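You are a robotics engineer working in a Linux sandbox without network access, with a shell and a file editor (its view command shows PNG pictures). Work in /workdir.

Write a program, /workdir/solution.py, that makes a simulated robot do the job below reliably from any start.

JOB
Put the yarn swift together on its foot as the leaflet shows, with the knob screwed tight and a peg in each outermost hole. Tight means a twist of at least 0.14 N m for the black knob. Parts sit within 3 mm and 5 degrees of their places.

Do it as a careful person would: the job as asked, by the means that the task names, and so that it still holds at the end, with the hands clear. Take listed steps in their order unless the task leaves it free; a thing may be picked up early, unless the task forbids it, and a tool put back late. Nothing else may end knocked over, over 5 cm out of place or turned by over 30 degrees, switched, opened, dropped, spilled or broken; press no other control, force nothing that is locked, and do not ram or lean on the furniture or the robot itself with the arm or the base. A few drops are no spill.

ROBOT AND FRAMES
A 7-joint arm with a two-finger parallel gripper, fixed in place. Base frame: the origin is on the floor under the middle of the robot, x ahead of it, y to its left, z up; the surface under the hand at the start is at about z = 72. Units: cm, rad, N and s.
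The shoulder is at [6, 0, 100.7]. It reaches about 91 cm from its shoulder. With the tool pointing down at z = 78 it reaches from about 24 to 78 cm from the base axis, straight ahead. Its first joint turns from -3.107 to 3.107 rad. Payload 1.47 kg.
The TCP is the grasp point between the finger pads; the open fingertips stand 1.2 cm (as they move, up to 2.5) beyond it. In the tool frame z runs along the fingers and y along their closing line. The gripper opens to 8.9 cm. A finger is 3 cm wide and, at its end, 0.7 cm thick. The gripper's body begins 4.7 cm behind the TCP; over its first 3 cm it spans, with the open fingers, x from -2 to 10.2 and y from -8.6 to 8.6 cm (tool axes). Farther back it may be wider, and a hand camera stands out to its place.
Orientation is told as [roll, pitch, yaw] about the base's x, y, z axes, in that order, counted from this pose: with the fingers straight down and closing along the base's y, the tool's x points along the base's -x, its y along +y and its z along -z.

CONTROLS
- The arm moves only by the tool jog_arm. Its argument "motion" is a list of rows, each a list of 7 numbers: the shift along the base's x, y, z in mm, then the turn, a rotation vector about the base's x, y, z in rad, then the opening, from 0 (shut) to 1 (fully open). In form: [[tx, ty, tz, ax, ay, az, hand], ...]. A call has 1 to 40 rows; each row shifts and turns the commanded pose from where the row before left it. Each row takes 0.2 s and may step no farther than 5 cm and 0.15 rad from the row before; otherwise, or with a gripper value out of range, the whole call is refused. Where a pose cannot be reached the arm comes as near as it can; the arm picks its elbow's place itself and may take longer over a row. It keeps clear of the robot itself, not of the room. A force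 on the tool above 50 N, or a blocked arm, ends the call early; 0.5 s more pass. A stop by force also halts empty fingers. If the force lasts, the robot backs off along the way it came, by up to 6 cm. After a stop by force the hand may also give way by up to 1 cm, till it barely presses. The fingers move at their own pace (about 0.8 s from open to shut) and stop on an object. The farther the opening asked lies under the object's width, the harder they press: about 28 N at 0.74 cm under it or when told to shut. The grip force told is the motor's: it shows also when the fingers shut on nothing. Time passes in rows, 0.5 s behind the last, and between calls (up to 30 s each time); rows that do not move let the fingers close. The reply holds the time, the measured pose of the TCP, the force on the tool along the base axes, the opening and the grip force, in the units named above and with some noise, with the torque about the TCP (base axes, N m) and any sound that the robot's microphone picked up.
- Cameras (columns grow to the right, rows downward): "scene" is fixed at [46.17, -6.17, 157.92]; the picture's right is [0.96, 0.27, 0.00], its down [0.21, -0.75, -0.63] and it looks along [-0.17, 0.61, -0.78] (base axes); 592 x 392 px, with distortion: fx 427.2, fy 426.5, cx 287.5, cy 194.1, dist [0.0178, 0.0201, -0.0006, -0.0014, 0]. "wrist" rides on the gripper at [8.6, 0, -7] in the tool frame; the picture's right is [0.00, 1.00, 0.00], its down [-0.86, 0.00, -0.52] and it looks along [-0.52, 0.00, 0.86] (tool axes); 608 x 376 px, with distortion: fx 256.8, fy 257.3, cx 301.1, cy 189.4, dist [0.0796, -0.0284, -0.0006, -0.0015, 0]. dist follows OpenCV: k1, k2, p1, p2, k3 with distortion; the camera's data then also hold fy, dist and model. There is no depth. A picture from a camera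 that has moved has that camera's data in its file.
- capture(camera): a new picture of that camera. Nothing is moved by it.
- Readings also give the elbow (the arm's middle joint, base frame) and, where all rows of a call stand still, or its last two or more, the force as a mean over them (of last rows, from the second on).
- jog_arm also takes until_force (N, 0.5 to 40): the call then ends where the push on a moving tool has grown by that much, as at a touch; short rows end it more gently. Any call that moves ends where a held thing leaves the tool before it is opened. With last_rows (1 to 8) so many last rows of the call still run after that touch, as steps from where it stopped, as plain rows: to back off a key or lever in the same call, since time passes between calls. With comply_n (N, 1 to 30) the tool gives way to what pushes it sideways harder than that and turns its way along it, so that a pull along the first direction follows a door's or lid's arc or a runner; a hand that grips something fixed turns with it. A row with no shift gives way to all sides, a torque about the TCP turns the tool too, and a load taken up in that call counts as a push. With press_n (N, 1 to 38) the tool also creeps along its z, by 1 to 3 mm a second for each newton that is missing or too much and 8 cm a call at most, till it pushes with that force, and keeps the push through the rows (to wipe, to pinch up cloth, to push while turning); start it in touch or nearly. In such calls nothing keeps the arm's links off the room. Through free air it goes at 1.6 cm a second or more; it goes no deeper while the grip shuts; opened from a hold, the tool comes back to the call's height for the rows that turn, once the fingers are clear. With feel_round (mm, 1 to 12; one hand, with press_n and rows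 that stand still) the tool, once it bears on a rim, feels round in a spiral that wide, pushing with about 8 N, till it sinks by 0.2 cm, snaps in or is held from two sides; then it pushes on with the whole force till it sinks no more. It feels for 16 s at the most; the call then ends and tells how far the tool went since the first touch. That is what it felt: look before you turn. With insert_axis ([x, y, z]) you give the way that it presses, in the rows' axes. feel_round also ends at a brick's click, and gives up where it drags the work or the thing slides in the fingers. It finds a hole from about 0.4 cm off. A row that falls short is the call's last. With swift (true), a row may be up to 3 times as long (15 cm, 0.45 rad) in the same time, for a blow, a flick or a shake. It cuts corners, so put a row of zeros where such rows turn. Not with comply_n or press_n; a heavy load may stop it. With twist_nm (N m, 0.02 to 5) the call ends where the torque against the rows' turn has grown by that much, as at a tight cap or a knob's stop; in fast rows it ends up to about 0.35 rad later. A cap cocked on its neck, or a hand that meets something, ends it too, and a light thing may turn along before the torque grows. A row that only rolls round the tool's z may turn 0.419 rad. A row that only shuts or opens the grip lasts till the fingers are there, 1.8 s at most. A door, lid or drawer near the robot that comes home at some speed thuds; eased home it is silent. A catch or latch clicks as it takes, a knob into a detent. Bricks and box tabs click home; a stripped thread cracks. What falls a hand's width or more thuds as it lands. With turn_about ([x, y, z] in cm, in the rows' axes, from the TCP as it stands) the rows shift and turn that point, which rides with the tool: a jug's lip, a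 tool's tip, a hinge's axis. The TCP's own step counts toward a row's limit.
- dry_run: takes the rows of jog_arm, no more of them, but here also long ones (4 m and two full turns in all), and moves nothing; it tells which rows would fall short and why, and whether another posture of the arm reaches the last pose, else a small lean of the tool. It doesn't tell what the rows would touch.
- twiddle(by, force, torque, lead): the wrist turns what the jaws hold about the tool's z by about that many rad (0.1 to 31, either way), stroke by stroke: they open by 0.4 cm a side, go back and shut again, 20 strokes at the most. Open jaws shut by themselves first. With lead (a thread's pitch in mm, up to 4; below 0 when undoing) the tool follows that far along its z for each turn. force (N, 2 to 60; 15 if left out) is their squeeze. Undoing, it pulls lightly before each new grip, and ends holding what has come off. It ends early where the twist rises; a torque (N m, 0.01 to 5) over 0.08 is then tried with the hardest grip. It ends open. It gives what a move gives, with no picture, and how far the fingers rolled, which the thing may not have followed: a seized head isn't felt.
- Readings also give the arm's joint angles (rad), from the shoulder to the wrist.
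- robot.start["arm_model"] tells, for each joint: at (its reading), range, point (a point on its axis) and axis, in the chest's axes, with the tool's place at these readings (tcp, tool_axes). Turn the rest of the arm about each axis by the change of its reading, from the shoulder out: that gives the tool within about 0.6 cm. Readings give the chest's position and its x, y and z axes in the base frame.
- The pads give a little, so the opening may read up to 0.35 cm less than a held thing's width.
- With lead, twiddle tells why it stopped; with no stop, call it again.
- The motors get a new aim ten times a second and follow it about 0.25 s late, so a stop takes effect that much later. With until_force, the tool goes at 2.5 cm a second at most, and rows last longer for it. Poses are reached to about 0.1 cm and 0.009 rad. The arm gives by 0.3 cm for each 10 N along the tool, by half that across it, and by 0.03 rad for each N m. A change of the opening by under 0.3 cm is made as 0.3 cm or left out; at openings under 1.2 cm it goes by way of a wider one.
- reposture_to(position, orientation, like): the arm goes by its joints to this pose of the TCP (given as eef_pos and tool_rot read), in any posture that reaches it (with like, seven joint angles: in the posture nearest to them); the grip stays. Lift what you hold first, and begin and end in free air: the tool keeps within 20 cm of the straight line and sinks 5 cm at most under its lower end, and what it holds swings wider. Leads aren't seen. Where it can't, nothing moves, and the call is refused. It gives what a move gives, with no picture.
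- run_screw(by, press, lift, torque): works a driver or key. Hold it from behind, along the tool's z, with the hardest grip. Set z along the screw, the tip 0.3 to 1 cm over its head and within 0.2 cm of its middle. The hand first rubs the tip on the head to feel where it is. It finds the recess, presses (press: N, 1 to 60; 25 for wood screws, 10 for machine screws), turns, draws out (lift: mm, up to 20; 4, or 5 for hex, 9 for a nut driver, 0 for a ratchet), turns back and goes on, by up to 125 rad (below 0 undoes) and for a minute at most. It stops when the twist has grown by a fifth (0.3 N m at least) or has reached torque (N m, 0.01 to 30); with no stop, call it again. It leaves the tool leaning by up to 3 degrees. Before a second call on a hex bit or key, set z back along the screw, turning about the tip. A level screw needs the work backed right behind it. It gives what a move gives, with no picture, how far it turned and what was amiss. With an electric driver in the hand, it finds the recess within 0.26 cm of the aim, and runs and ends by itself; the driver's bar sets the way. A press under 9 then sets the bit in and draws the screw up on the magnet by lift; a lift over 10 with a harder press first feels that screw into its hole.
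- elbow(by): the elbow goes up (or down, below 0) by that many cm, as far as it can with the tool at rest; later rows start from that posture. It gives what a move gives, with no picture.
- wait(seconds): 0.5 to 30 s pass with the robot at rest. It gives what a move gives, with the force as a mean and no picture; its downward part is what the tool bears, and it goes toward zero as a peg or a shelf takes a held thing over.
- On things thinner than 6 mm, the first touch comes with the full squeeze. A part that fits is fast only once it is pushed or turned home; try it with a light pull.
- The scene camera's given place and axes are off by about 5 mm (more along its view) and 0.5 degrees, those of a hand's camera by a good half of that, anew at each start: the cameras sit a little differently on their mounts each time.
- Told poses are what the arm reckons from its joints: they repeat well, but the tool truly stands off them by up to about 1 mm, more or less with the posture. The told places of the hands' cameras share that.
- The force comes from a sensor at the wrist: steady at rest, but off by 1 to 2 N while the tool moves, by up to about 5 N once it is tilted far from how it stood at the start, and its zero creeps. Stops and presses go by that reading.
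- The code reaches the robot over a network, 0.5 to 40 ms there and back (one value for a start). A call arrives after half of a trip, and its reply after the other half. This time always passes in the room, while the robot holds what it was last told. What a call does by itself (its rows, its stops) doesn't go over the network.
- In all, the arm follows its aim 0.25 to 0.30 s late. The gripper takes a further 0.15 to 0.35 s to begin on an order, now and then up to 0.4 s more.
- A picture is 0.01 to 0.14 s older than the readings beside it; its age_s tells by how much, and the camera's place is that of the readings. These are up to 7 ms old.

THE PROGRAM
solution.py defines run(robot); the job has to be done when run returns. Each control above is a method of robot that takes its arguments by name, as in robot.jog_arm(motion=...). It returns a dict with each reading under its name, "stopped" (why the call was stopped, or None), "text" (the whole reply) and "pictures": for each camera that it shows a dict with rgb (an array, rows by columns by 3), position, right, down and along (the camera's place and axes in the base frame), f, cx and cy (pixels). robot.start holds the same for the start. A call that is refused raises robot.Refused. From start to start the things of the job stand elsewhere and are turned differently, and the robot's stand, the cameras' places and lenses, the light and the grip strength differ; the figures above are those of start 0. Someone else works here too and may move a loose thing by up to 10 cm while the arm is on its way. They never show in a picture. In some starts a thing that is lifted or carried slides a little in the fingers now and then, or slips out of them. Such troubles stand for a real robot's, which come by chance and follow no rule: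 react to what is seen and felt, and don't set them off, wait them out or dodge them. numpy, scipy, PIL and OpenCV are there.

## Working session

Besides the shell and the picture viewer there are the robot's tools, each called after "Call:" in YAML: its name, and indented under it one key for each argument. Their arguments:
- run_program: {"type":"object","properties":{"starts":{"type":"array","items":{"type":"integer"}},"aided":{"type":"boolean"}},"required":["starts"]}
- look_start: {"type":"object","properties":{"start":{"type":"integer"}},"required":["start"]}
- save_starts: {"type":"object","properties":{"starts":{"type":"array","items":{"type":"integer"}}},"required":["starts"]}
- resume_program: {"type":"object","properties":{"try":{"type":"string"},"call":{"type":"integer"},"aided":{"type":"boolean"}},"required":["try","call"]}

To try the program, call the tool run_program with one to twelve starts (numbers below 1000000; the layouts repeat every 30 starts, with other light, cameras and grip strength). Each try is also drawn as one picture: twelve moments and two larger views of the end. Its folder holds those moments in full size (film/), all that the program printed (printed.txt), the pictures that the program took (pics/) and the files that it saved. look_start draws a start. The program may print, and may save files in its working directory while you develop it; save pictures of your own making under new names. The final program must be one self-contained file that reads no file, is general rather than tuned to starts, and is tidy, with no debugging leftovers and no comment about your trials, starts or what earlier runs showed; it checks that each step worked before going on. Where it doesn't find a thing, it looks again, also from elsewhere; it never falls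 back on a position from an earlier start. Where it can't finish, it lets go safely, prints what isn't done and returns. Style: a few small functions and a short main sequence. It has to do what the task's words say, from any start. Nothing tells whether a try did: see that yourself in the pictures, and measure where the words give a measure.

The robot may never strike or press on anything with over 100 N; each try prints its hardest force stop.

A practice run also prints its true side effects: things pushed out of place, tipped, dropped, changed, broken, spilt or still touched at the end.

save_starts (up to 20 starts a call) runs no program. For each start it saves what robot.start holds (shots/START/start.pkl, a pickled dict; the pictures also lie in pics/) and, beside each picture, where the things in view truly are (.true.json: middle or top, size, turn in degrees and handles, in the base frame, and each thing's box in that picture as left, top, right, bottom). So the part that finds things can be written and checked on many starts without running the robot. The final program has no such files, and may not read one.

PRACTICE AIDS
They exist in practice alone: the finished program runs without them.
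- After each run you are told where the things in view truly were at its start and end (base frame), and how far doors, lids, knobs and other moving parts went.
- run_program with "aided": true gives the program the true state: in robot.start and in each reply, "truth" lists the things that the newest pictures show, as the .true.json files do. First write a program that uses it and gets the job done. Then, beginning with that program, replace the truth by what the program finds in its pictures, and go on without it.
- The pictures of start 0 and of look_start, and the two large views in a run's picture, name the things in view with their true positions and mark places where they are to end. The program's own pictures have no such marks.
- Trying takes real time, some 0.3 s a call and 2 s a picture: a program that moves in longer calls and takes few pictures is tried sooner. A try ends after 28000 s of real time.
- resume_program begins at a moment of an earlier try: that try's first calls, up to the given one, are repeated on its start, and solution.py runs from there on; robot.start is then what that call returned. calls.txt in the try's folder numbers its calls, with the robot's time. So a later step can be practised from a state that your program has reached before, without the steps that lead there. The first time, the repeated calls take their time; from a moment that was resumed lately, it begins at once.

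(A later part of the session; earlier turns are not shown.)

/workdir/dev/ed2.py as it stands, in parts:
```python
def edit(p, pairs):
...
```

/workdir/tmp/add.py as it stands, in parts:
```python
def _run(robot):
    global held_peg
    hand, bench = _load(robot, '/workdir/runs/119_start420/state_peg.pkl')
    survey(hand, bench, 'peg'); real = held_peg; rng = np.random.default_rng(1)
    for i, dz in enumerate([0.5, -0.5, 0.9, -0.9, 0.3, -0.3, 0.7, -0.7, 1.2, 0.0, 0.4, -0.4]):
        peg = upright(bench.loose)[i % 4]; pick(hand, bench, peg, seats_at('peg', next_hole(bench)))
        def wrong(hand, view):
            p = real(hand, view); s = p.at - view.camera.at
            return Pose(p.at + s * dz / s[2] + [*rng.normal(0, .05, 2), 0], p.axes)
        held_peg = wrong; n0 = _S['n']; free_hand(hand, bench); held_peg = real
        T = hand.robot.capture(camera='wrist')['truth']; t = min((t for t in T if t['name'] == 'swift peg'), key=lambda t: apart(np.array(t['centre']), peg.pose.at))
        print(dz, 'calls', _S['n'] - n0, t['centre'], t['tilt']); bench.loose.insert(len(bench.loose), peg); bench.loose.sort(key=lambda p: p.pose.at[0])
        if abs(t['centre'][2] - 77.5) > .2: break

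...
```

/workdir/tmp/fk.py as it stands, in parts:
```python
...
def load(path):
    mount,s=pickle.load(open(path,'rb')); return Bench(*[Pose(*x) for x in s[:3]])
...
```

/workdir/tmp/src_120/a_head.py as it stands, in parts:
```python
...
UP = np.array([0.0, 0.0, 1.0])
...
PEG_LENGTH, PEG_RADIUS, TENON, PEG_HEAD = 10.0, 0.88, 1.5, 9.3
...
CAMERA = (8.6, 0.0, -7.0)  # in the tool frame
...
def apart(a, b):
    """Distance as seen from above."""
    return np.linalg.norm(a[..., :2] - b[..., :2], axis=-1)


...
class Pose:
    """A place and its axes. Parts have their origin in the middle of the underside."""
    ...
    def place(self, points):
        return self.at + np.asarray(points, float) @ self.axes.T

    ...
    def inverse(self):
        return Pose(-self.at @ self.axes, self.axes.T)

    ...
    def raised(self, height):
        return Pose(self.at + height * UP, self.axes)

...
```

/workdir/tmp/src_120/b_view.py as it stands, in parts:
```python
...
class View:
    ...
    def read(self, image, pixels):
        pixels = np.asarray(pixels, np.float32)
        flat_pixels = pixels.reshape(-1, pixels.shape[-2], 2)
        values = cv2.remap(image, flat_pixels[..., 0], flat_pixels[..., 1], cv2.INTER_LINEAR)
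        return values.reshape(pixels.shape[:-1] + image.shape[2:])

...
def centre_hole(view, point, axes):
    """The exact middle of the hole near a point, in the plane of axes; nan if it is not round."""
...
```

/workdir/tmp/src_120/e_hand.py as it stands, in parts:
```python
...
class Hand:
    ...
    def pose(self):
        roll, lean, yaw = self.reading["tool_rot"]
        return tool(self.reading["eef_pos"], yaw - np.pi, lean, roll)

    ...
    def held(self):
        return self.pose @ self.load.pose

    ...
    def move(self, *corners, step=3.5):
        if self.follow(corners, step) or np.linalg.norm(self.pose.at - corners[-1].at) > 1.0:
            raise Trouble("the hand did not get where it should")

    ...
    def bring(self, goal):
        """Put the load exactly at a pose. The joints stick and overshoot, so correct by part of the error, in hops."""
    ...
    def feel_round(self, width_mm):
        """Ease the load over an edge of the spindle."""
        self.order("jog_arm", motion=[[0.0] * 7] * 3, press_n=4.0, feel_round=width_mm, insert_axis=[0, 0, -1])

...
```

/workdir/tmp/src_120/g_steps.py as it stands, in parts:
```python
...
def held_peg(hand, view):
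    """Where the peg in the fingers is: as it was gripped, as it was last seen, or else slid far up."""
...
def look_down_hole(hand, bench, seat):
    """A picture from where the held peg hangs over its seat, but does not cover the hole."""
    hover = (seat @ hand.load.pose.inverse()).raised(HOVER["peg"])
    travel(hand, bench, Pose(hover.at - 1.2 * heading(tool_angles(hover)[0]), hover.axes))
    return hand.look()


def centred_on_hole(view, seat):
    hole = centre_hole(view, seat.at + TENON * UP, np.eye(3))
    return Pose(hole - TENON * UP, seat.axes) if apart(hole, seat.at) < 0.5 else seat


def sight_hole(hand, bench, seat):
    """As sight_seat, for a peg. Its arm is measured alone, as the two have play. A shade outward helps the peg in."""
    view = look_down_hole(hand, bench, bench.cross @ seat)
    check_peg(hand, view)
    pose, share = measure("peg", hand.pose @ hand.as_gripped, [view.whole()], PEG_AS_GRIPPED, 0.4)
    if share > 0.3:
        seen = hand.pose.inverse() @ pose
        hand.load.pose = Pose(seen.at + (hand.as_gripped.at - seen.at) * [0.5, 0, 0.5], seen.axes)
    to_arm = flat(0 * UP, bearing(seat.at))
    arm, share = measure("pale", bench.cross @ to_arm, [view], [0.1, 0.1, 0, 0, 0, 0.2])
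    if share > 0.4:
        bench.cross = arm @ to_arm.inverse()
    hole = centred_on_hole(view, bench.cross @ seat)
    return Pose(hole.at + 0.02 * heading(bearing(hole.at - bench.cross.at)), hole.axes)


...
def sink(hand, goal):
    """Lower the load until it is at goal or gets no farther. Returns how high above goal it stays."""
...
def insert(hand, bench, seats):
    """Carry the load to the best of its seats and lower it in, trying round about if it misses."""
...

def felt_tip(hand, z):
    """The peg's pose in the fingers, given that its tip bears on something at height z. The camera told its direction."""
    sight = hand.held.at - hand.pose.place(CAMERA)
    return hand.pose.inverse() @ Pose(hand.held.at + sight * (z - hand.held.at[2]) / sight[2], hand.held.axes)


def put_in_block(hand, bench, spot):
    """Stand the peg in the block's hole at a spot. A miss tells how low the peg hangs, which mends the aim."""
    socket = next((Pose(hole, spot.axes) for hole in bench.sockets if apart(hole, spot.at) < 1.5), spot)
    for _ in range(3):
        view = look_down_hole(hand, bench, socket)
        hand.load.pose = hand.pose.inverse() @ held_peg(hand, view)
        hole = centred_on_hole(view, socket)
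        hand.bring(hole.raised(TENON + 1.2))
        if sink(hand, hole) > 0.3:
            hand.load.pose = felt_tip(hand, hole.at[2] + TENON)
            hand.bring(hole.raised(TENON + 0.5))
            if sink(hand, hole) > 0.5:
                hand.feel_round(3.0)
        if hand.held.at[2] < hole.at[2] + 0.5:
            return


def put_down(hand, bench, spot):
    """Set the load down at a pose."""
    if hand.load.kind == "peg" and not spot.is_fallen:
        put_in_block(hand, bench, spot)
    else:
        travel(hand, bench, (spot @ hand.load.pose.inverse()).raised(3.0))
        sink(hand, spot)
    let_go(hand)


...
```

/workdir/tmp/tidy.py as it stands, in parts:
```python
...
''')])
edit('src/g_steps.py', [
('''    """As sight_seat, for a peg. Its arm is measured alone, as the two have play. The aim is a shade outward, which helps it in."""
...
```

```bash
cd /workdir && python3 - <<'EOF'
import sys; sys.path.insert(0,'dev')
from ed2 import edit
edit('src/g_steps.py', [
(('def centred_on_hole(view, seat):', 'def sight_hole('), '''def centred_on_hole(view, *guesses):
    """The seat under a hole that the view shows near one of the guesses; failing that, the last guess."""
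    for seat in guesses:
        hole = centre_hole(view, seat.at + TENON * UP, np.eye(3))
        if apart(hole, seat.at) < 0.5:
            return Pose(hole - TENON * UP, seat.axes)
    return guesses[-1]


'''),
(('def felt_tip(', 'def put_down('), '''def felt_tip(hand, z):
    """The peg's pose in the fingers, from the camera's line of sight and the height z at which its tip bears."""
    sight = hand.held.at - hand.pose.place(CAMERA)
    return hand.pose.inverse() @ Pose(hand.held.at + sight * (z - hand.held.at[2]) / sight[2], hand.held.axes)


def put_in_block(hand, bench, spot):
    """Stand the peg in the block's hole at or near a spot. A miss tells how low it hangs, which mends the aim."""
    known = [Pose(hole, spot.axes) for hole in bench.sockets if apart(hole, spot.at) < 1.5]
    for _ in range(3):
        view = look_down_hole(hand, bench, spot)
        hand.load.pose = hand.pose.inverse() @ held_peg(hand, view)
        hole = centred_on_hole(view, spot, *known)
        hand.bring(hole.raised(TENON + 1.2))
        if sink(hand, hole) > TENON / 2:
            hand.load.pose = felt_tip(hand, hole.at[2] + TENON)
            hand.move(hand.pose.raised(1.0), step=0.3)
            hand.bring(hole.raised(TENON + 0.5))
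        if sink(hand, hole) > 0.5:
            hand.feel_round(3.0)
        if hand.held.at[2] < hole.at[2] + 0.5:
            return


'''),
])
EOF
grep -n "def centred_on_hole" -A12 src/g_steps.py; grep -n "def felt_tip" -A30 src/g_steps.py; grep -n "centred_on_hole" tmp/wraps.py; cat dev/build.sh; awk 'length>120{print FILENAME": "FNR}' src/*.py
```

```text
124:def centred_on_hole(view, *guesses):
125-    """The seat under a hole that the view shows near one of the guesses; failing that, the last guess."""
126-    for seat in guesses:
127-        hole = centre_hole(view, seat.at + TENON * UP, np.eye(3))
128-        if apart(hole, seat.at) < 0.5:
129-            return Pose(hole - TENON * UP, seat.axes)
130-    return guesses[-1]
131-
132-
133-def sight_hole(hand, bench, seat):
134-    """As sight_seat, for a peg. Its arm is measured alone, as the two have play. A shade outward helps the peg in."""
135-    view = look_down_hole(hand, bench, bench.cross @ seat)
136-    check_peg(hand, view)
330:def felt_tip(hand, z):
331-    """The peg's pose in the fingers, from the camera's line of sight and the height z at which its tip bears."""
332-    sight = hand.held.at - hand.pose.place(CAMERA)
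333-    return hand.pose.inverse() @ Pose(hand.held.at + sight * (z - hand.held.at[2]) / sight[2], hand.held.axes)
334-
335-
336-def put_in_block(hand, bench, spot):
337-    """Stand the peg in the block's hole at or near a spot. A miss tells how low it hangs, which mends the aim."""
338-    known = [Pose(hole, spot.axes) for hole in bench.sockets if apart(hole, spot.at) < 1.5]
339-    for _ in range(3):
340-        view = look_down_hole(hand, bench, spot)
341-        hand.load.pose = hand.pose.inverse() @ held_peg(hand, view)
342-        hole = centred_on_hole(view, spot, *known)
343-        hand.bring(hole.raised(TENON + 1.2))
344-        if sink(hand, hole) > TENON / 2:
345-            hand.load.pose = felt_tip(hand, hole.at[2] + TENON)
346-            hand.move(hand.pose.raised(1.0), step=0.3)
347-            hand.bring(hole.raised(TENON + 0.5))
348-        if sink(hand, hole) > 0.5:
349-            hand.feel_round(3.0)
350-        if hand.held.at[2] < hole.at[2] + 0.5:
351-            return
352-
353-
354-def put_down(hand, bench, spot):
355-    """Set the load down at a pose."""
356-    if hand.load.kind == "peg" and not spot.is_fallen:
357-        put_in_block(hand, bench, spot)
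358-    else:
359-        travel(hand, bench, (spot @ hand.load.pose.inverse()).raised(3.0))
360-        sink(hand, spot)
#!/bin/bash
cd /workdir; cat src/*.py > solution.py
if [ "$1" != final ]; then cat dev/hook.py $2 >> solution.py; fi
python -m py_compile solution.py && wc -l solution.py
```

```bash
cd /workdir && grep -n "centred_on_hole" dev/hook.py tmp/*.py | head; diff <(cat tmp/src_120/*.py dev/hook.py tmp/add.py) runs/120_start420/solution.py | head -20; cat tmp/wraps.py
```

```text
dev/hook.py:64:_wrap('centred_on_hole', lambda r, view, seat: f'{r.at} shift {r.at - seat.at} {r is seat}')
tmp/dev_solution.py:1232:def centred_on_hole(view, seat):
tmp/dev_solution.py:1249:    hole = centred_on_hole(view, bench.cross @ seat)
tmp/dev_solution.py:1438:        hole = centred_on_hole(view, socket)
tmp/dev_solution.py:1619:_wrap('centred_on_hole', lambda r, view, seat: f'{r.at} shift {r.at - seat.at} {r is seat}')
tmp/fin.py:1233:def centred_on_hole(view, seat):
tmp/fin.py:1250:    hole = centred_on_hole(view, bench.cross @ seat)
tmp/fin.py:1439:        hole = centred_on_hole(view, socket)
tmp/v.py:11:        m=re.search(r'centred_on_hole \[(.*?)\] shift \[(.*?)\] (\w+)',l)
tmp/v.py:16:            seat=arm@flat([16.2,0,.3]); h=centred_on_hole(v,seat)

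_wrap('best_way', lambda r, *a: (r[0].at, tool_angles(r[0])))
_ap = approach
def approach(hand, bench, part, seats=None):
    r = _ap(hand, bench, part, seats)
    if part.pose.is_fallen: _log('    grip', np.round(rating(bench, r[0], 2.8, bench.obstacles(but=part)), 2), 'lean', np.round(tool_angles(r[0])[1], 1), 'h', np.round(part.pose.local(r[0].at)[2], 1))
    return r
```

```bash
cd /workdir && sed -i "s/lambda r, view, seat: f'{r.at} shift {r.at - seat.at} {r is seat}'/lambda r, view, *g: f'{r.at} shift {r.at - g[0].at} {r is g[-1]}'/" dev/hook.py && python3 - <<'EOF'
s=open('tmp/add.py').read()
s=s.replace("[0.5, -0.5, 0.9, -0.9, 0.3, -0.3, 0.7, -0.7, 1.2, 0.0, 0.4, -0.4]","[0.4, -0.4, -0.66, 0.3, 0.0, 0.6, -0.55, 0.45, 0.1, 0.9]")
s=s.replace("held_peg = wrong; n0","""if i in (4, 8): hand.taken_from = Pose(hand.taken_from.at + [0.6, -0.4 * (-1) ** (i // 4), 0], hand.taken_from.axes)
        held_peg = wrong; n0""")
s=s.replace("if abs(t['centre'][2] - 77.5) > .2: break","if abs(t['centre'][2] - 77.5) > .2 or apart(np.array(t['centre']), peg.pose.at) > 1: break")
open('tmp/add.py','w').write(s)
EOF
dev/build.sh dev tmp/add.py
```

```text
1683 solution.py
```

Call:
resume_program:
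  try: "119_start420"
  call: 149
  aided: true

```text
start 420: the program ran to its end; ended at 981 s after 254 calls; force stops 0; side effects: none; picture: runs/121_start420/film.png
truly, at the start (base frame, cm): brass washer middle [39.5, 27.6, 73.4], turned -49.0 degrees; dark swift arm middle [20.6, 54.2, 72.9], turned -18.0 degrees; pale swift arm middle [19.4, 80.5, 72.9], turned -40.0 degrees; swift peg middle [53.5, 37.2, 77.5], turned -49.0 degrees; swift peg middle [51.0, 40.1, 77.5], turned -49.0 degrees; swift peg middle [50.6, 34.7, 77.5], turned -49.0 degrees; swift peg middle [48.1, 37.6, 77.5], turned -49.0 degrees; black knob middle [24.1, 33.7, 73.0], turned 82.0 degrees
truly, at the end (base frame, cm): brass washer middle [30.8, 47.8, 77.5], turned -25.0 degrees; dark swift arm middle [30.8, 47.8, 78.6], turned 13.0 degrees; pale swift arm middle [30.8, 47.8, 78.6], turned -76.0 degrees; swift peg middle [53.4, 37.2, 77.5], turned -49.0 degrees; swift peg middle [51.1, 40.0, 77.5], turned -46.0 degrees; swift peg middle [50.6, 34.7, 77.5], turned -47.0 degrees; swift peg middle [48.1, 37.5, 77.5], turned -49.0 degrees; black knob middle [30.8, 47.7, 80.6], turned -14.0 degrees; peg board middle [42.9, 30.5, 73.0], turned -49.0 degrees; leaflet middle [53.8, 63.0, 85.3], turned -43.0 degrees
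truly, parts that move: light switch rocker turns from -7 (shut) to 7 (open) degrees: 7 at the start, 7 to 7 on the way, 7 at the end
0.4 calls 16 [50.9, 40.0, 77.5] 0
-0.4 calls 17 [50.6, 34.9, 77.5] 0
-0.66 calls 15 [50.9, 40.0, 77.5] 0
0.3 calls 12 [53.4, 37.2, 77.5] 0
0.0 calls 11 [48.2, 37.6, 77.5] 0
0.6 calls 21 [50.6, 34.7, 77.5] 0
-0.55 calls 10 [51.1, 40.1, 77.5] 0
0.45 calls 25 [53.4, 37.2, 77.5] 0
0.1 calls 16 [48.1, 37.5, 77.5] 0
0.9 calls 15 [50.6, 34.7, 77.5] 0
```

```bash
cd /workdir && cp -r src tmp/src_122 && dev/build.sh dev tmp/wraps.py
```

```text
1669 solution.py
```

Call:
run_program:
  starts: [420,452,409,135,136,137,138,139,140,141,142,143]
  aided: true

```text
start 420: the program ran to its end; ended at 829 s after 312 calls; force stops 0; side effects: none; picture: runs/122_start420/film.png
truly, at the start (base frame, cm): brass washer middle [39.5, 27.6, 73.4], turned -49.0 degrees; dark swift arm middle [20.6, 54.2, 72.9], turned -18.0 degrees; pale swift arm middle [19.4, 80.5, 72.9], turned -40.0 degrees; swift peg middle [53.5, 37.2, 77.5], turned -49.0 degrees; swift peg middle [51.0, 40.1, 77.5], turned -49.0 degrees; swift peg middle [50.6, 34.7, 77.5], turned -49.0 degrees; swift peg middle [48.1, 37.6, 77.5], turned -49.0 degrees; black knob middle [24.1, 33.7, 73.0], turned 82.0 degrees
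truly, at the end (base frame, cm): dark swift arm middle [30.8, 47.7, 78.6], turned 14.0 degrees; pale swift arm middle [30.8, 47.8, 78.6], turned -75.0 degrees; swift peg middle [34.6, 32.0, 83.0], turned -75.0 degrees; swift peg middle [26.9, 63.5, 83.0], turned -75.0 degrees; swift peg middle [15.1, 43.6, 83.0], turned 96.0 degrees; swift peg middle [46.5, 51.9, 83.0], turned 16.0 degrees; black knob middle [30.8, 47.7, 80.6], turned -23.0 degrees; peg board middle [42.9, 30.5, 73.0], turned -49.0 degrees; leaflet middle [53.8, 63.0, 85.3], turned -43.0 degrees; light switch rocker middle [67.6, 64.7, 119.3], turned to 7.0 degrees (shut -7.0, open 7.0)
truly, parts that move: light switch rocker turns from -7 (shut) to 7 (open) degrees: 7 at the start, 7 to 7 on the way, 7 at the end
the peg has slid in the fingers; looking again
The swift is put together.

start 452: the program ran to its end; ended at 1211 s after 490 calls; force stops 0; side effects: none; picture: runs/122_start452/film.png
truly, at the start (base frame, cm): brass washer middle [48.3, 31.1, 73.4], turned -51.0 degrees; dark swift arm middle [22.7, 63.1, 72.9], turned -48.0 degrees; pale swift arm middle [19.6, 71.3, 72.9], turned -47.0 degrees; swift peg middle [62.5, 40.3, 77.5], turned -51.0 degrees; swift peg middle [60.1, 43.2, 77.5], turned -51.0 degrees; swift peg middle [59.6, 37.9, 77.5], turned -51.0 degrees; swift peg middle [57.2, 40.8, 77.5], turned -51.0 degrees; black knob middle [38.1, 60.8, 73.0], turned 179.0 degrees
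truly, at the end (base frame, cm): dark swift arm middle [37.8, 47.7, 78.6], turned 23.0 degrees; pale swift arm middle [37.8, 47.7, 78.6], turned -67.0 degrees; swift peg middle [52.7, 54.1, 83.0], turned 25.0 degrees; swift peg middle [22.9, 41.4, 83.0], turned 95.0 degrees; swift peg middle [44.1, 32.8, 83.0], turned -56.0 degrees; swift peg middle [31.6, 62.7, 83.0], turned -24.0 degrees; black knob middle [37.8, 47.7, 80.6], turned -138.0 degrees; peg board middle [54.7, 31.9, 73.0], turned -37.0 degrees; leaflet middle [60.0, 63.3, 85.3], turned -42.0 degrees; light switch rocker middle [74.6, 64.7, 119.3], turned to 7.0 degrees (shut -7.0, open 7.0)
truly, parts that move: light switch rocker turns from -7 (shut) to 7 (open) degrees: 7 at the start, 7 to 7 on the way, 7 at the end
a part slipped out of the fingers; looking again
the fingers missed the washer; looking again
the fingers missed the washer; looking again
the fingers met something at the washer; looking again
the fingers missed the washer; looking again
the fingers missed the washer; looking again
the fingers met something at the washer; looking again
the fingers missed the washer; looking again
the fingers missed the washer; looking again
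the peg has slid in the fingers; looking again
the peg has slid in the fingers; looking again
The swift is put together.

start 409: the program ran to its end; ended at 979 s after 383 calls; force stops 0; side effects: none; picture: runs/122_start409/film.png
truly, at the start (base frame, cm): brass washer middle [53.3, 20.7, 73.4], turned -23.0 degrees; dark swift arm middle [35.3, 39.4, 72.9], turned -18.0 degrees; pale swift arm middle [28.8, 56.4, 72.9], turned -39.0 degrees; swift peg middle [61.5, 35.6, 77.5], turned -23.0 degrees; swift peg middle [58.0, 37.0, 77.5], turned -23.0 degrees; swift peg middle [60.1, 32.1, 77.5], turned -23.0 degrees; swift peg middle [56.5, 33.5, 77.5], turned -23.0 degrees; black knob middle [53.5, 6.9, 73.0], turned -93.0 degrees
truly, at the end (base frame, cm): dark swift arm middle [44.9, 33.5, 78.6], turned -127.0 degrees; pale swift arm middle [44.9, 33.6, 78.6], turned -38.0 degrees; swift peg middle [31.9, 43.2, 83.0], turned 41.0 degrees; swift peg middle [57.9, 23.9, 83.0], turned -9.0 degrees; swift peg middle [53.8, 46.9, 83.7], turned -154.0 degrees; swift peg middle [34.9, 20.8, 83.0], turned -110.0 degrees; black knob middle [44.9, 33.6, 80.6], turned -57.0 degrees; peg board middle [55.0, 24.9, 73.0], turned -23.0 degrees; leaflet middle [65.3, 52.3, 85.3], turned -46.0 degrees; light switch rocker middle [81.7, 50.6, 119.3], turned to 7.0 degrees (shut -7.0, open 7.0)
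truly, parts that move: light switch rocker turns from -7 (shut) to 7 (open) degrees: 7 at the start, 7 to 7 on the way, 7 at the end
a part slipped out of the fingers; looking again
a part slipped out of the fingers; looking again
a part slipped out of the fingers; looking again
the peg has slid in the fingers; looking again
the peg has slid in the fingers; looking again
The swift is put together.

start 135: the program ran to its end; ended at 830 s after 326 calls; force stops 0; side effects: none; picture: runs/122_start135/film.png
truly, at the start (base frame, cm): brass washer middle [43.6, 16.1, 73.4], turned -41.0 degrees; dark swift arm middle [20.7, 53.7, 72.9], turned -47.0 degrees; pale swift arm middle [15.1, 59.3, 72.9], turned -39.0 degrees; swift peg middle [56.0, 27.7, 77.5], turned -41.0 degrees; swift peg middle [53.1, 30.2, 77.5], turned -41.0 degrees; swift peg middle [53.6, 24.8, 77.5], turned -41.0 degrees; swift peg middle [50.7, 27.3, 77.5], turned -41.0 degrees; black knob middle [42.4, 39.9, 73.0], turned -28.0 degrees; peg board middle [46.5, 19.5, 73.0], turned -41.0 degrees; leaflet middle [57.0, 52.4, 85.3], turned -44.0 degrees
truly, at the end (base frame, cm): dark swift arm middle [34.3, 37.2, 78.6], turned -75.0 degrees; pale swift arm middle [34.3, 37.1, 78.6], turned 15.0 degrees; swift peg middle [18.7, 33.0, 83.0], turned 84.0 degrees; swift peg middle [49.9, 41.3, 83.0], turned 35.0 degrees; swift peg middle [38.5, 21.5, 83.0], turned -56.0 degrees; swift peg middle [30.2, 52.8, 83.0], turned -76.0 degrees; black knob middle [34.3, 37.1, 80.6], turned -78.0 degrees; peg board middle [46.5, 19.5, 73.0], turned -41.0 degrees; leaflet middle [57.0, 52.4, 85.3], turned -44.0 degrees
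a part slipped out of the fingers; looking again
The swift is put together.

start 136: the program ran to its end; ended at 761 s after 291 calls; force stops 0; side effects: none; picture: runs/122_start136/film.png
truly, at the start (base frame, cm): brass washer middle [44.1, 24.6, 73.4], turned -44.0 degrees; dark swift arm middle [27.4, 50.1, 72.9], turned 107.0 degrees; pale swift arm middle [22.0, 71.2, 72.9], turned -48.0 degrees; swift peg middle [57.2, 35.4, 77.5], turned -44.0 degrees; swift peg middle [54.5, 38.1, 77.5], turned -44.0 degrees; swift peg middle [54.5, 32.7, 77.5], turned -44.0 degrees; swift peg middle [51.8, 35.3, 77.5], turned -44.0 degrees; black knob middle [38.9, 33.1, 73.0], turned -61.0 degrees
truly, at the end (base frame, cm): dark swift arm middle [34.3, 44.2, 78.6], turned 82.0 degrees; pale swift arm middle [34.3, 44.2, 78.6], turned -8.0 degrees; swift peg middle [18.3, 46.5, 83.0], turned 68.0 degrees; swift peg middle [50.4, 42.0, 83.0], turned 88.0 degrees; swift peg middle [36.4, 60.3, 83.0], turned -52.0 degrees; swift peg middle [32.1, 28.2, 83.0], turned -91.0 degrees; black knob middle [34.3, 44.2, 80.6], turned -10.0 degrees; peg board middle [47.2, 27.9, 73.0], turned -44.0 degrees; leaflet middle [57.3, 60.2, 85.3], turned -45.0 degrees; light switch rocker middle [71.1, 61.2, 119.3], turned to 7.0 degrees (shut -7.0, open 7.0)
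truly, parts that move: light switch rocker turns from -7 (shut) to 7 (open) degrees: 7 at the start, 7 to 7 on the way, 7 at the end
The swift is put together.

start 137: the program ran to its end; ended at 721 s after 275 calls; force stops 0; side effects: none; picture: runs/122_start137/film.png
truly, at the start (base frame, cm): brass washer middle [43.0, 26.3, 73.4], turned -58.0 degrees; dark swift arm middle [29.0, 61.6, 72.9], turned -48.0 degrees; pale swift arm middle [19.9, 65.0, 72.9], turned -46.0 degrees; swift peg middle [58.4, 33.7, 77.5], turned -58.0 degrees; swift peg middle [56.4, 36.9, 77.5], turned -58.0 degrees; swift peg middle [55.2, 31.7, 77.5], turned -58.0 degrees; swift peg middle [53.1, 34.9, 77.5], turned -58.0 degrees; black knob middle [27.8, 44.7, 73.0], turned -61.0 degrees; peg board middle [46.9, 28.7, 73.0], turned -58.0 degrees
truly, at the end (base frame, cm): dark swift arm middle [37.8, 40.7, 78.6], turned 22.0 degrees; pale swift arm middle [37.8, 40.7, 78.6], turned -68.0 degrees; swift peg middle [44.0, 25.7, 83.0], turned -66.0 degrees; swift peg middle [31.6, 55.6, 83.0], turned -26.0 degrees; swift peg middle [22.8, 34.5, 83.0], turned 94.0 degrees; swift peg middle [52.8, 46.8, 83.0], turned 14.0 degrees; black knob middle [37.8, 40.7, 80.6], turned 6.0 degrees; peg board middle [46.9, 28.7, 73.0], turned -58.0 degrees; leaflet middle [60.4, 55.7, 85.3], turned -46.0 degrees
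The swift is put together.

start 138: the program ran to its end; ended at 722 s after 274 calls; force stops 0; side effects: none; picture: runs/122_start138/film.png
truly, at the start (base frame, cm): brass washer middle [42.2, 29.1, 73.4], turned -33.0 degrees; dark swift arm middle [28.6, 47.2, 72.9], turned 176.0 degrees; pale swift arm middle [28.6, 71.4, 72.9], turned -46.0 degrees; swift peg middle [53.1, 42.2, 77.5], turned -33.0 degrees; swift peg middle [49.9, 44.2, 77.5], turned -33.0 degrees; swift peg middle [51.0, 39.0, 77.5], turned -33.0 degrees; swift peg middle [47.8, 41.1, 77.5], turned -33.0 degrees; black knob middle [44.8, 15.8, 73.0], turned 9.0 degrees; peg board middle [44.6, 32.9, 73.0], turned -33.0 degrees
truly, at the end (base frame, cm): dark swift arm middle [37.9, 40.6, 78.6], turned 53.0 degrees; pale swift arm middle [37.8, 40.6, 78.6], turned -37.0 degrees; swift peg middle [25.0, 50.5, 83.0], turned 39.0 degrees; swift peg middle [50.7, 30.8, 83.0], turned -31.0 degrees; swift peg middle [28.1, 27.7, 83.0], turned -112.0 degrees; swift peg middle [47.6, 53.5, 83.0], turned -112.0 degrees; black knob middle [37.8, 40.7, 80.6], turned 41.0 degrees; peg board middle [44.6, 32.9, 73.0], turned -33.0 degrees; leaflet middle [59.4, 57.1, 85.3], turned -46.0 degrees; light switch rocker middle [74.6, 57.7, 119.3], turned to 7.0 degrees (shut -7.0, open 7.0)
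truly, parts that move: light switch rocker turns from -7 (shut) to 7 (open) degrees: 7 at the start, 7 to 7 on the way, 7 at the end
The swift is put together.

start 139: the program ran to its end; ended at 811 s after 310 calls; force stops 0; side effects: none; picture: runs/122_start139/film.png
truly, at the start (base frame, cm): brass washer middle [53.3, 20.7, 73.4], turned -23.0 degrees; dark swift arm middle [35.3, 39.4, 72.9], turned -18.0 degrees; pale swift arm middle [28.8, 56.4, 72.9], turned -39.0 degrees; swift peg middle [61.5, 35.6, 77.5], turned -23.0 degrees; swift peg middle [58.0, 37.0, 77.5], turned -23.0 degrees; swift peg middle [60.1, 32.1, 77.5], turned -23.0 degrees; swift peg middle [56.5, 33.5, 77.5], turned -23.0 degrees; black knob middle [53.5, 6.9, 73.0], turned -93.0 degrees; peg board middle [55.0, 24.9, 73.0], turned -23.0 degrees
truly, at the end (base frame, cm): dark swift arm middle [44.9, 33.6, 78.6], turned -127.0 degrees; pale swift arm middle [44.9, 33.6, 78.6], turned -37.0 degrees; swift peg middle [32.0, 43.5, 83.0], turned 29.0 degrees; swift peg middle [57.8, 23.8, 83.0], turned -10.0 degrees; swift peg middle [35.2, 20.6, 83.0], turned -110.0 degrees; swift peg middle [54.7, 46.6, 83.0], turned -80.0 degrees; black knob middle [44.9, 33.6, 80.6], turned -60.0 degrees; peg board middle [55.0, 24.9, 73.0], turned -23.0 degrees; leaflet middle [65.3, 52.3, 85.3], turned -46.0 degrees
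the fingers met something at the dark; looking again
the peg has slid in the fingers; looking again
The swift is put together.

start 140: the program ran to its end; ended at 915 s after 354 calls; force stops 0; side effects: none; picture: runs/122_start140/film.png
truly, at the start (base frame, cm): brass washer middle [53.7, 25.8, 73.4], turned -47.0 degrees; dark swift arm middle [34.0, 60.0, 72.9], turned -46.0 degrees; pale swift arm middle [26.0, 60.2, 72.9], turned 132.0 degrees; swift peg middle [67.4, 35.9, 77.5], turned -47.0 degrees; swift peg middle [64.8, 38.7, 77.5], turned -47.0 degrees; swift peg middle [64.6, 33.3, 77.5], turned -47.0 degrees; swift peg middle [62.0, 36.1, 77.5], turned -47.0 degrees; black knob middle [59.0, 32.8, 73.4], turned -168.0 degrees; peg board middle [57.0, 28.9, 73.0], turned -47.0 degrees
truly, at the end (base frame, cm): dark swift arm middle [45.0, 40.6, 78.6], turned 43.0 degrees; pale swift arm middle [45.0, 40.6, 78.6], turned 135.0 degrees; swift peg middle [56.0, 28.8, 83.0], turned -34.0 degrees; swift peg middle [33.9, 52.5, 83.0], turned 25.0 degrees; swift peg middle [56.4, 52.0, 83.0], turned -13.0 degrees; swift peg middle [33.5, 29.2, 83.0], turned 57.0 degrees; black knob middle [44.9, 40.7, 80.6], turned 110.0 degrees; peg board middle [56.9, 28.9, 73.0], turned -48.0 degrees; leaflet middle [67.2, 55.3, 85.3], turned -43.0 degrees
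the knob has moved; looking again
the peg has slid in the fingers; looking again
The swift is put together.

start 141: the program ran to its end; ended at 694 s after 264 calls; force stops 0; side effects: none; picture: runs/122_start141/film.png
truly, at the start (base frame, cm): brass washer middle [34.6, 25.1, 73.4], turned -45.0 degrees; dark swift arm middle [13.3, 60.8, 72.9], turned -43.0 degrees; pale swift arm middle [14.9, 70.7, 72.9], turned -43.0 degrees; swift peg middle [47.9, 35.7, 77.5], turned -45.0 degrees; swift peg middle [45.3, 38.4, 77.5], turned -45.0 degrees; swift peg middle [45.2, 33.0, 77.5], turned -45.0 degrees; swift peg middle [42.6, 35.7, 77.5], turned -45.0 degrees; black knob middle [23.4, 28.3, 73.0], turned -62.0 degrees; peg board middle [37.8, 28.3, 73.0], turned -45.0 degrees; leaflet middle [50.0, 58.9, 85.3], turned -49.0 degrees
truly, at the end (base frame, cm): dark swift arm middle [27.2, 44.2, 78.6], turned -67.0 degrees; pale swift arm middle [27.3, 44.2, 78.6], turned 23.0 degrees; swift peg middle [42.2, 50.4, 83.0], turned 67.0 degrees; swift peg middle [12.3, 38.0, 83.0], turned 27.0 degrees; swift peg middle [21.0, 59.2, 83.0], turned 8.0 degrees; swift peg middle [33.5, 29.3, 83.0], turned -63.0 degrees; black knob middle [27.2, 44.2, 80.6], turned -106.0 degrees; peg board middle [37.8, 28.3, 73.0], turned -45.0 degrees; leaflet middle [50.0, 58.9, 85.3], turned -49.0 degrees
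The swift is put together.

start 142: the program ran to its end; ended at 810 s after 300 calls; force stops 0; side effects: none; picture: runs/122_start142/film.png
truly, at the start (base frame, cm): brass washer middle [58.6, 16.3, 73.4], turned -45.0 degrees; dark swift arm middle [36.2, 53.1, 72.9], turned -44.0 degrees; pale swift arm middle [35.6, 61.7, 72.9], turned 131.0 degrees; swift peg middle [71.9, 27.0, 77.5], turned -45.0 degrees; swift peg middle [69.2, 29.7, 77.5], turned -45.0 degrees; swift peg middle [69.2, 24.3, 77.5], turned -45.0 degrees; swift peg middle [66.5, 27.0, 77.5], turned -45.0 degrees; black knob middle [53.1, 47.1, 73.0], turned -102.0 degrees
truly, at the end (base frame, cm): dark swift arm middle [48.5, 37.1, 78.6], turned -97.0 degrees; pale swift arm middle [48.5, 37.1, 78.6], turned 171.0 degrees; swift peg middle [64.5, 35.0, 83.0], turned 18.0 degrees; swift peg middle [32.4, 39.2, 83.0], turned 68.0 degrees; swift peg middle [51.1, 53.1, 83.0], turned -124.0 degrees; swift peg middle [45.9, 21.1, 83.0], turned -85.0 degrees; black knob middle [48.4, 37.1, 80.6], turned 135.0 degrees; peg board middle [61.8, 19.5, 73.0], turned -45.0 degrees; leaflet middle [71.2, 50.7, 85.3], turned -46.0 degrees
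the knob has moved; looking again
The swift is put together.

start 143: the program ran to its end; ended at 1004 s after 390 calls; force stops 0; side effects: none; picture: runs/122_start143/film.png
truly, at the start (base frame, cm): brass washer middle [45.7, 28.7, 73.4], turned -52.0 degrees; dark swift arm middle [25.4, 54.4, 72.9], turned -46.0 degrees; pale swift arm middle [19.6, 63.7, 72.9], turned -41.0 degrees; swift peg middle [60.2, 37.6, 77.5], turned -52.0 degrees; swift peg middle [57.8, 40.6, 77.5], turned -52.0 degrees; swift peg middle [57.2, 35.3, 77.5], turned -52.0 degrees; swift peg middle [54.8, 38.3, 77.5], turned -52.0 degrees; black knob middle [32.7, 30.4, 73.0], turned -167.0 degrees; peg board middle [49.2, 31.5, 73.0], turned -52.0 degrees; leaflet middle [61.6, 55.9, 85.3], turned -46.0 degrees
truly, at the end (base frame, cm): dark swift arm middle [37.8, 40.7, 78.6], turned 7.0 degrees; pale swift arm middle [37.8, 40.7, 78.6], turned -81.0 degrees; swift peg middle [35.7, 56.8, 83.0], turned -4.0 degrees; swift peg middle [39.8, 24.6, 83.0], turned 79.0 degrees; swift peg middle [21.8, 38.1, 83.0], turned 18.0 degrees; swift peg middle [53.7, 43.4, 83.0], turned 57.0 degrees; black knob middle [37.8, 40.7, 80.6], turned -69.0 degrees; peg board middle [49.2, 31.5, 73.0], turned -52.0 degrees
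a part slipped out of the fingers; looking again
a part slipped out of the fingers; looking again
The swift is put together.
```

```bash
cd /workdir; tail -90 runs/122_start409/log.txt | cut -c1-190
```

```text
    measure peg [61.56 35.56 72.5 ] ang 0.0 tilt 0.0 moved [-0.01  0.01  0.  ] share 0.68 views 1 | err [ 0.06 -0.04  0.  ] truetilt 0
  [321] jog_arm t=867.9 [61.56, 35.56, 82.61] F [-0.5, -1.4, 0.7] w 2.83    
insert
  [325] pic 96 [31.26, 42.35, 92.04] [0.0, -0.002, -2.219]
    measure peg [31.3  42.37 82.07] ang -127.1 tilt 0.3 moved [0.02 0.01 0.14] share 0.94 views 1 | err [0.08 0.05 0.07] truetilt 0
    measure peg [31.24 42.31 81.93] ang -127.1 tilt 0.1 moved [-0.03 -0.06  0.  ] share 0.89 views 1 | err [ 0.05  0.01 -0.07] truetilt 0
    measure pale [44.95 33.54 77.7 ] ang 143.0 tilt 0.0 moved [-0.04  0.01  0.  ] share 0.63 views 1 | err [ 0.05 -0.06  0.  ] truetilt 0
    centred_on_hole [32.   43.29 78.  ] shift [-0.01  0.    0.  ] False
    sight_hole [31.98 43.3  78.  ] shift [-0.02  0.02  0.  ]
  [332] pic 97 [31.94, 43.27, 90.04] [0.003, 0.004, -2.21]
      peg at [ 0.02 -0.01  1.93] face -90 arms [[77.7, 79.5], [77.7, 79.5]] pegs [(85.0, 0), (83.7, 16), (83.0, 0)]
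    measure peg [32.08 43.33 80.07] ang -126.6 tilt 0.9 moved [0.06 0.01 0.14] share 0.93 views 1 | err [0.11 0.08 0.07] truetilt 0
  [333] jog_arm t=890.7 [31.91, 43.24, 89.03] F [-0.3, -1.3, 0.6] w 1.68    
  [334] pic 98 [31.91, 43.24, 89.03] [0.003, 0.004, -2.21]
      peg at [-0.01 -0.04  0.92] face -90 arms [[77.7, 79.5], [77.7, 79.5]] pegs [(84.0, 0), (83.7, 16), (83.0, 0)]
    sag_between 0.00
  [335] jog_arm t=893.1 [31.92, 43.24, 88.72] F [-0.2, -1.2, 0.6] w 1.73    
  [336] pic 99 [31.92, 43.24, 88.72] [0.003, 0.004, -2.21]
      peg at [ 0.   -0.04  0.61] face -90 arms [[77.7, 79.5], [77.7, 79.5]] pegs [(83.7, 0), (83.7, 16), (83.0, 0)]
    sag_between 0.03
  [337] jog_arm t=895.9 [31.91, 43.24, 88.17] F [-0.7, -1.2, 0.4] w 1.68    
  [338] pic 100 [31.91, 43.24, 88.17] [0.003, 0.004, -2.21]
      peg at [-0.01 -0.04  0.06] face -90 arms [[77.7, 79.5], [77.7, 79.5]] pegs [(83.1, 0), (83.7, 16), (83.0, 0)]
    sag_between 0.02
    drop_in True
    let_go peg [31.97 43.26 78.06] F [-0.7, -1.2, 0.4]
survey peg
  [344] pic 101 [28.14, 45.23, 105.91] [0.002, -0.002, -0.812]
  [346] pic 102 [44.43, 37.04, 106.07] [-0.002, 0.123, -2.374]
  [348] pic 103 [55.2, 18.63, 106.07] [-0.002, -0.003, 2.33]
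    find_cross [143.]
    measure foot [44.96 33.54 72.  ] ang 0.0 tilt 0.0 moved [ 0.   -0.03  0.  ] share 0.62 views 3 
    measure cross [44.98 33.53 77.7 ] ang 142.8 tilt 0.0 moved [ 0.03 -0.01  0.  ] share 0.63 views 3 | err [0.08 0.03 0.  ] truetilt 0
    measure peg [32.04 43.22 77.99] ang 142.8 tilt 0.3 moved [-0.03 -0.1  -0.01] share 0.95 views 3 | err [ 0.12  0.01 -0.01] truetilt 0
    is_seated True peg
    measure peg [35.04 20.83 78.  ] ang 142.8 tilt 0.3 moved [-0.16  0.21 -0.  ] share 0.93 views 3 | err [ 0.13  0.   -0.  ] truetilt 0
    is_seated True peg
    measure peg [58.03 23.6  78.64] ang 142.8 tilt 0.6 moved [ 0.13 -0.15  0.64] share 0.10 views 3 | err [ -0.02 -13.41   6.14] truetilt 0
    is_seated False peg
    measure peg [54.73 46.6  78.2 ] ang 142.8 tilt 0.1 moved [-0.04  0.16  0.2 ] share 0.52 views 3 | err [ 0.94 -0.3  -0.5 ] truetilt 16
    is_seated True peg
    sight peg [58.06 37.03 72.5 ]  [0.06 0.03 0.  ] ;
pick peg
  [350] pic 104 [53.57, 42.39, 92.58] [0.002, -0.004, -2.44]
  [352] pic 105 [62.59, 31.65, 92.6] [0.0, 0.009, -2.447]
    measure peg [58.06 37.06 72.5 ] ang 0.0 tilt 0.0 moved [-0.01  0.02  0.  ] share 0.94 views 2 | err [0.06 0.06 0.  ] truetilt 0
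  [354] pic 106 [58.01, 37.11, 87.05] [0.0, -0.002, -2.442]
    measure peg [58.03 37.06 72.5 ] ang 0.0 tilt 0.0 moved [-0.03  0.    0.  ] share 0.89 views 1 | err [0.03 0.06 0.  ] truetilt 0
  [355] jog_arm t=932.0 [58.07, 37.06, 82.58] F [-0.3, -1.1, 0.8] w 2.76    
insert
  [359] pic 107 [57.26, 22.73, 92.1] [0.0, -0.002, -2.225]
    measure peg [57.25 22.75 82.04] ang -127.5 tilt 0.4 moved [0.   0.03 0.02] share 0.91 views 1 | err [ 0.06  0.01 -0.06] truetilt 1
    measure peg [57.24 22.74 82.02] ang -127.5 tilt 0.4 moved [-0.01  0.02  0.  ] share 0.92 views 1 | err [ 0.05  0.   -0.08] truetilt 1
    measure pale [44.97 33.54 77.7 ] ang -36.9 tilt 0.0 moved [-0.02  0.01  0.  ] share 0.57 views 1 | err [ 0.07 -0.06  0.  ] truetilt 0
    centred_on_hole [57.92 23.83 78.  ] shift [0.   0.02 0.  ] False
    sight_hole [57.94 23.82 78.  ] shift [0.02 0.01 0.  ]
  [367] pic 108 [57.91, 23.89, 90.0] [0.007, -0.005, -2.216]
      peg at [-0.01  0.01  1.92] face 90 arms [[77.7, 79.5], [77.7, 79.5]] pegs [(83.0, 0), (84.9, 0), (83.7, 16), (83.0, 0)]
    measure peg [57.95 23.86 79.93] ang -127.0 tilt 0.2 moved [0.01 0.05 0.01] share 0.93 views 1 | err [ 0.03 -0.05  0.03] truetilt 0
  [368] jog_arm t=955.3 [57.9, 23.93, 89.04] F [-0.5, -1.0, 0.5] w 1.6    
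  [369] pic 109 [57.9, 23.93, 89.04] [0.007, -0.005, -2.216]
      peg at [-0.02  0.05  0.96] face 90 arms [[77.7, 79.5], [77.7, 79.5]] pegs [(83.0, 0), (84.0, 0), (83.7, 16), (83.0, 0)]
    sag_between 0.04
  [370] jog_arm t=957.7 [57.92, 23.92, 88.76] F [-0.7, -1.4, 0.2] w 1.68    
  [371] pic 110 [57.92, 23.92, 88.76] [0.007, -0.005, -2.216]
      peg at [-0.    0.04  0.68] face 90 arms [[77.7, 79.5], [77.7, 79.5]] pegs [(83.0, 0), (83.7, 0), (83.7, 16), (83.0, 0)]
    sag_between 0.10
  [372] jog_arm t=960.8 [57.93, 23.94, 88.07] F [-0.3, -1.4, 0.5] w 1.63    
  [373] pic 111 [57.93, 23.94, 88.07] [0.007, -0.005, -2.216]
      peg at [ 0.01  0.06 -0.01] face 90 arms [[77.7, 79.5], [77.7, 79.5]] pegs [(83.0, 0), (83.0, 0), (83.7, 16), (83.0, 0)]
    sag_between 0.04
    drop_in True
    let_go peg [57.95 23.88 77.99] F [-0.3, -1.4, 0.5]
survey peg
  [379] pic 112 [28.2, 45.29, 106.04] [-0.002, -0.004, -0.803]
  [381] pic 113 [44.27, 37.11, 105.94] [0.002, 0.124, -2.379]
  [383] pic 114 [55.13, 18.49, 106.0] [-0.003, 0.0, 2.335]
    find_cross [143.]
    measure foot [44.98 33.52 72.  ] ang 0.0 tilt 0.0 moved [ 0.02 -0.05  0.  ] share 0.62 views 3 
    measure cross [45.   33.52 77.7 ] ang 142.9 tilt 0.0 moved [0.02 0.   0.  ] share 0.61 views 3 | err [0.1  0.02 0.  ] truetilt 0
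    measure peg [32.01 43.18 77.96] ang 142.9 tilt 0.2 moved [-0.06 -0.11 -0.04] share 0.97 views 3 | err [ 0.1  -0.03 -0.04] truetilt 0
    is_seated True peg
    measure peg [35.05 20.81 78.02] ang 142.9 tilt 0.2 moved [-0.18  0.22  0.02] share 0.95 views 3 | err [ 0.14 -0.01  0.02] truetilt 0
    is_seated True peg
    measure peg [57.98 23.8  78.02] ang 142.9 tilt 0.3 moved [0.06 0.04 0.02] share 0.93 views 3 | err [ 0.06 -0.09  0.02] truetilt 0
    is_seated True peg
    measure peg [54.73 46.58 78.12] ang 142.9 tilt 0.1 moved [-0.03  0.13  0.12] share 0.49 views 3 | err [ 0.93 -0.32 -0.58] truetilt 16
    is_seated True peg
PRINT The swift is put together.
real 858 cpu 70 calls 383 pics 115
```

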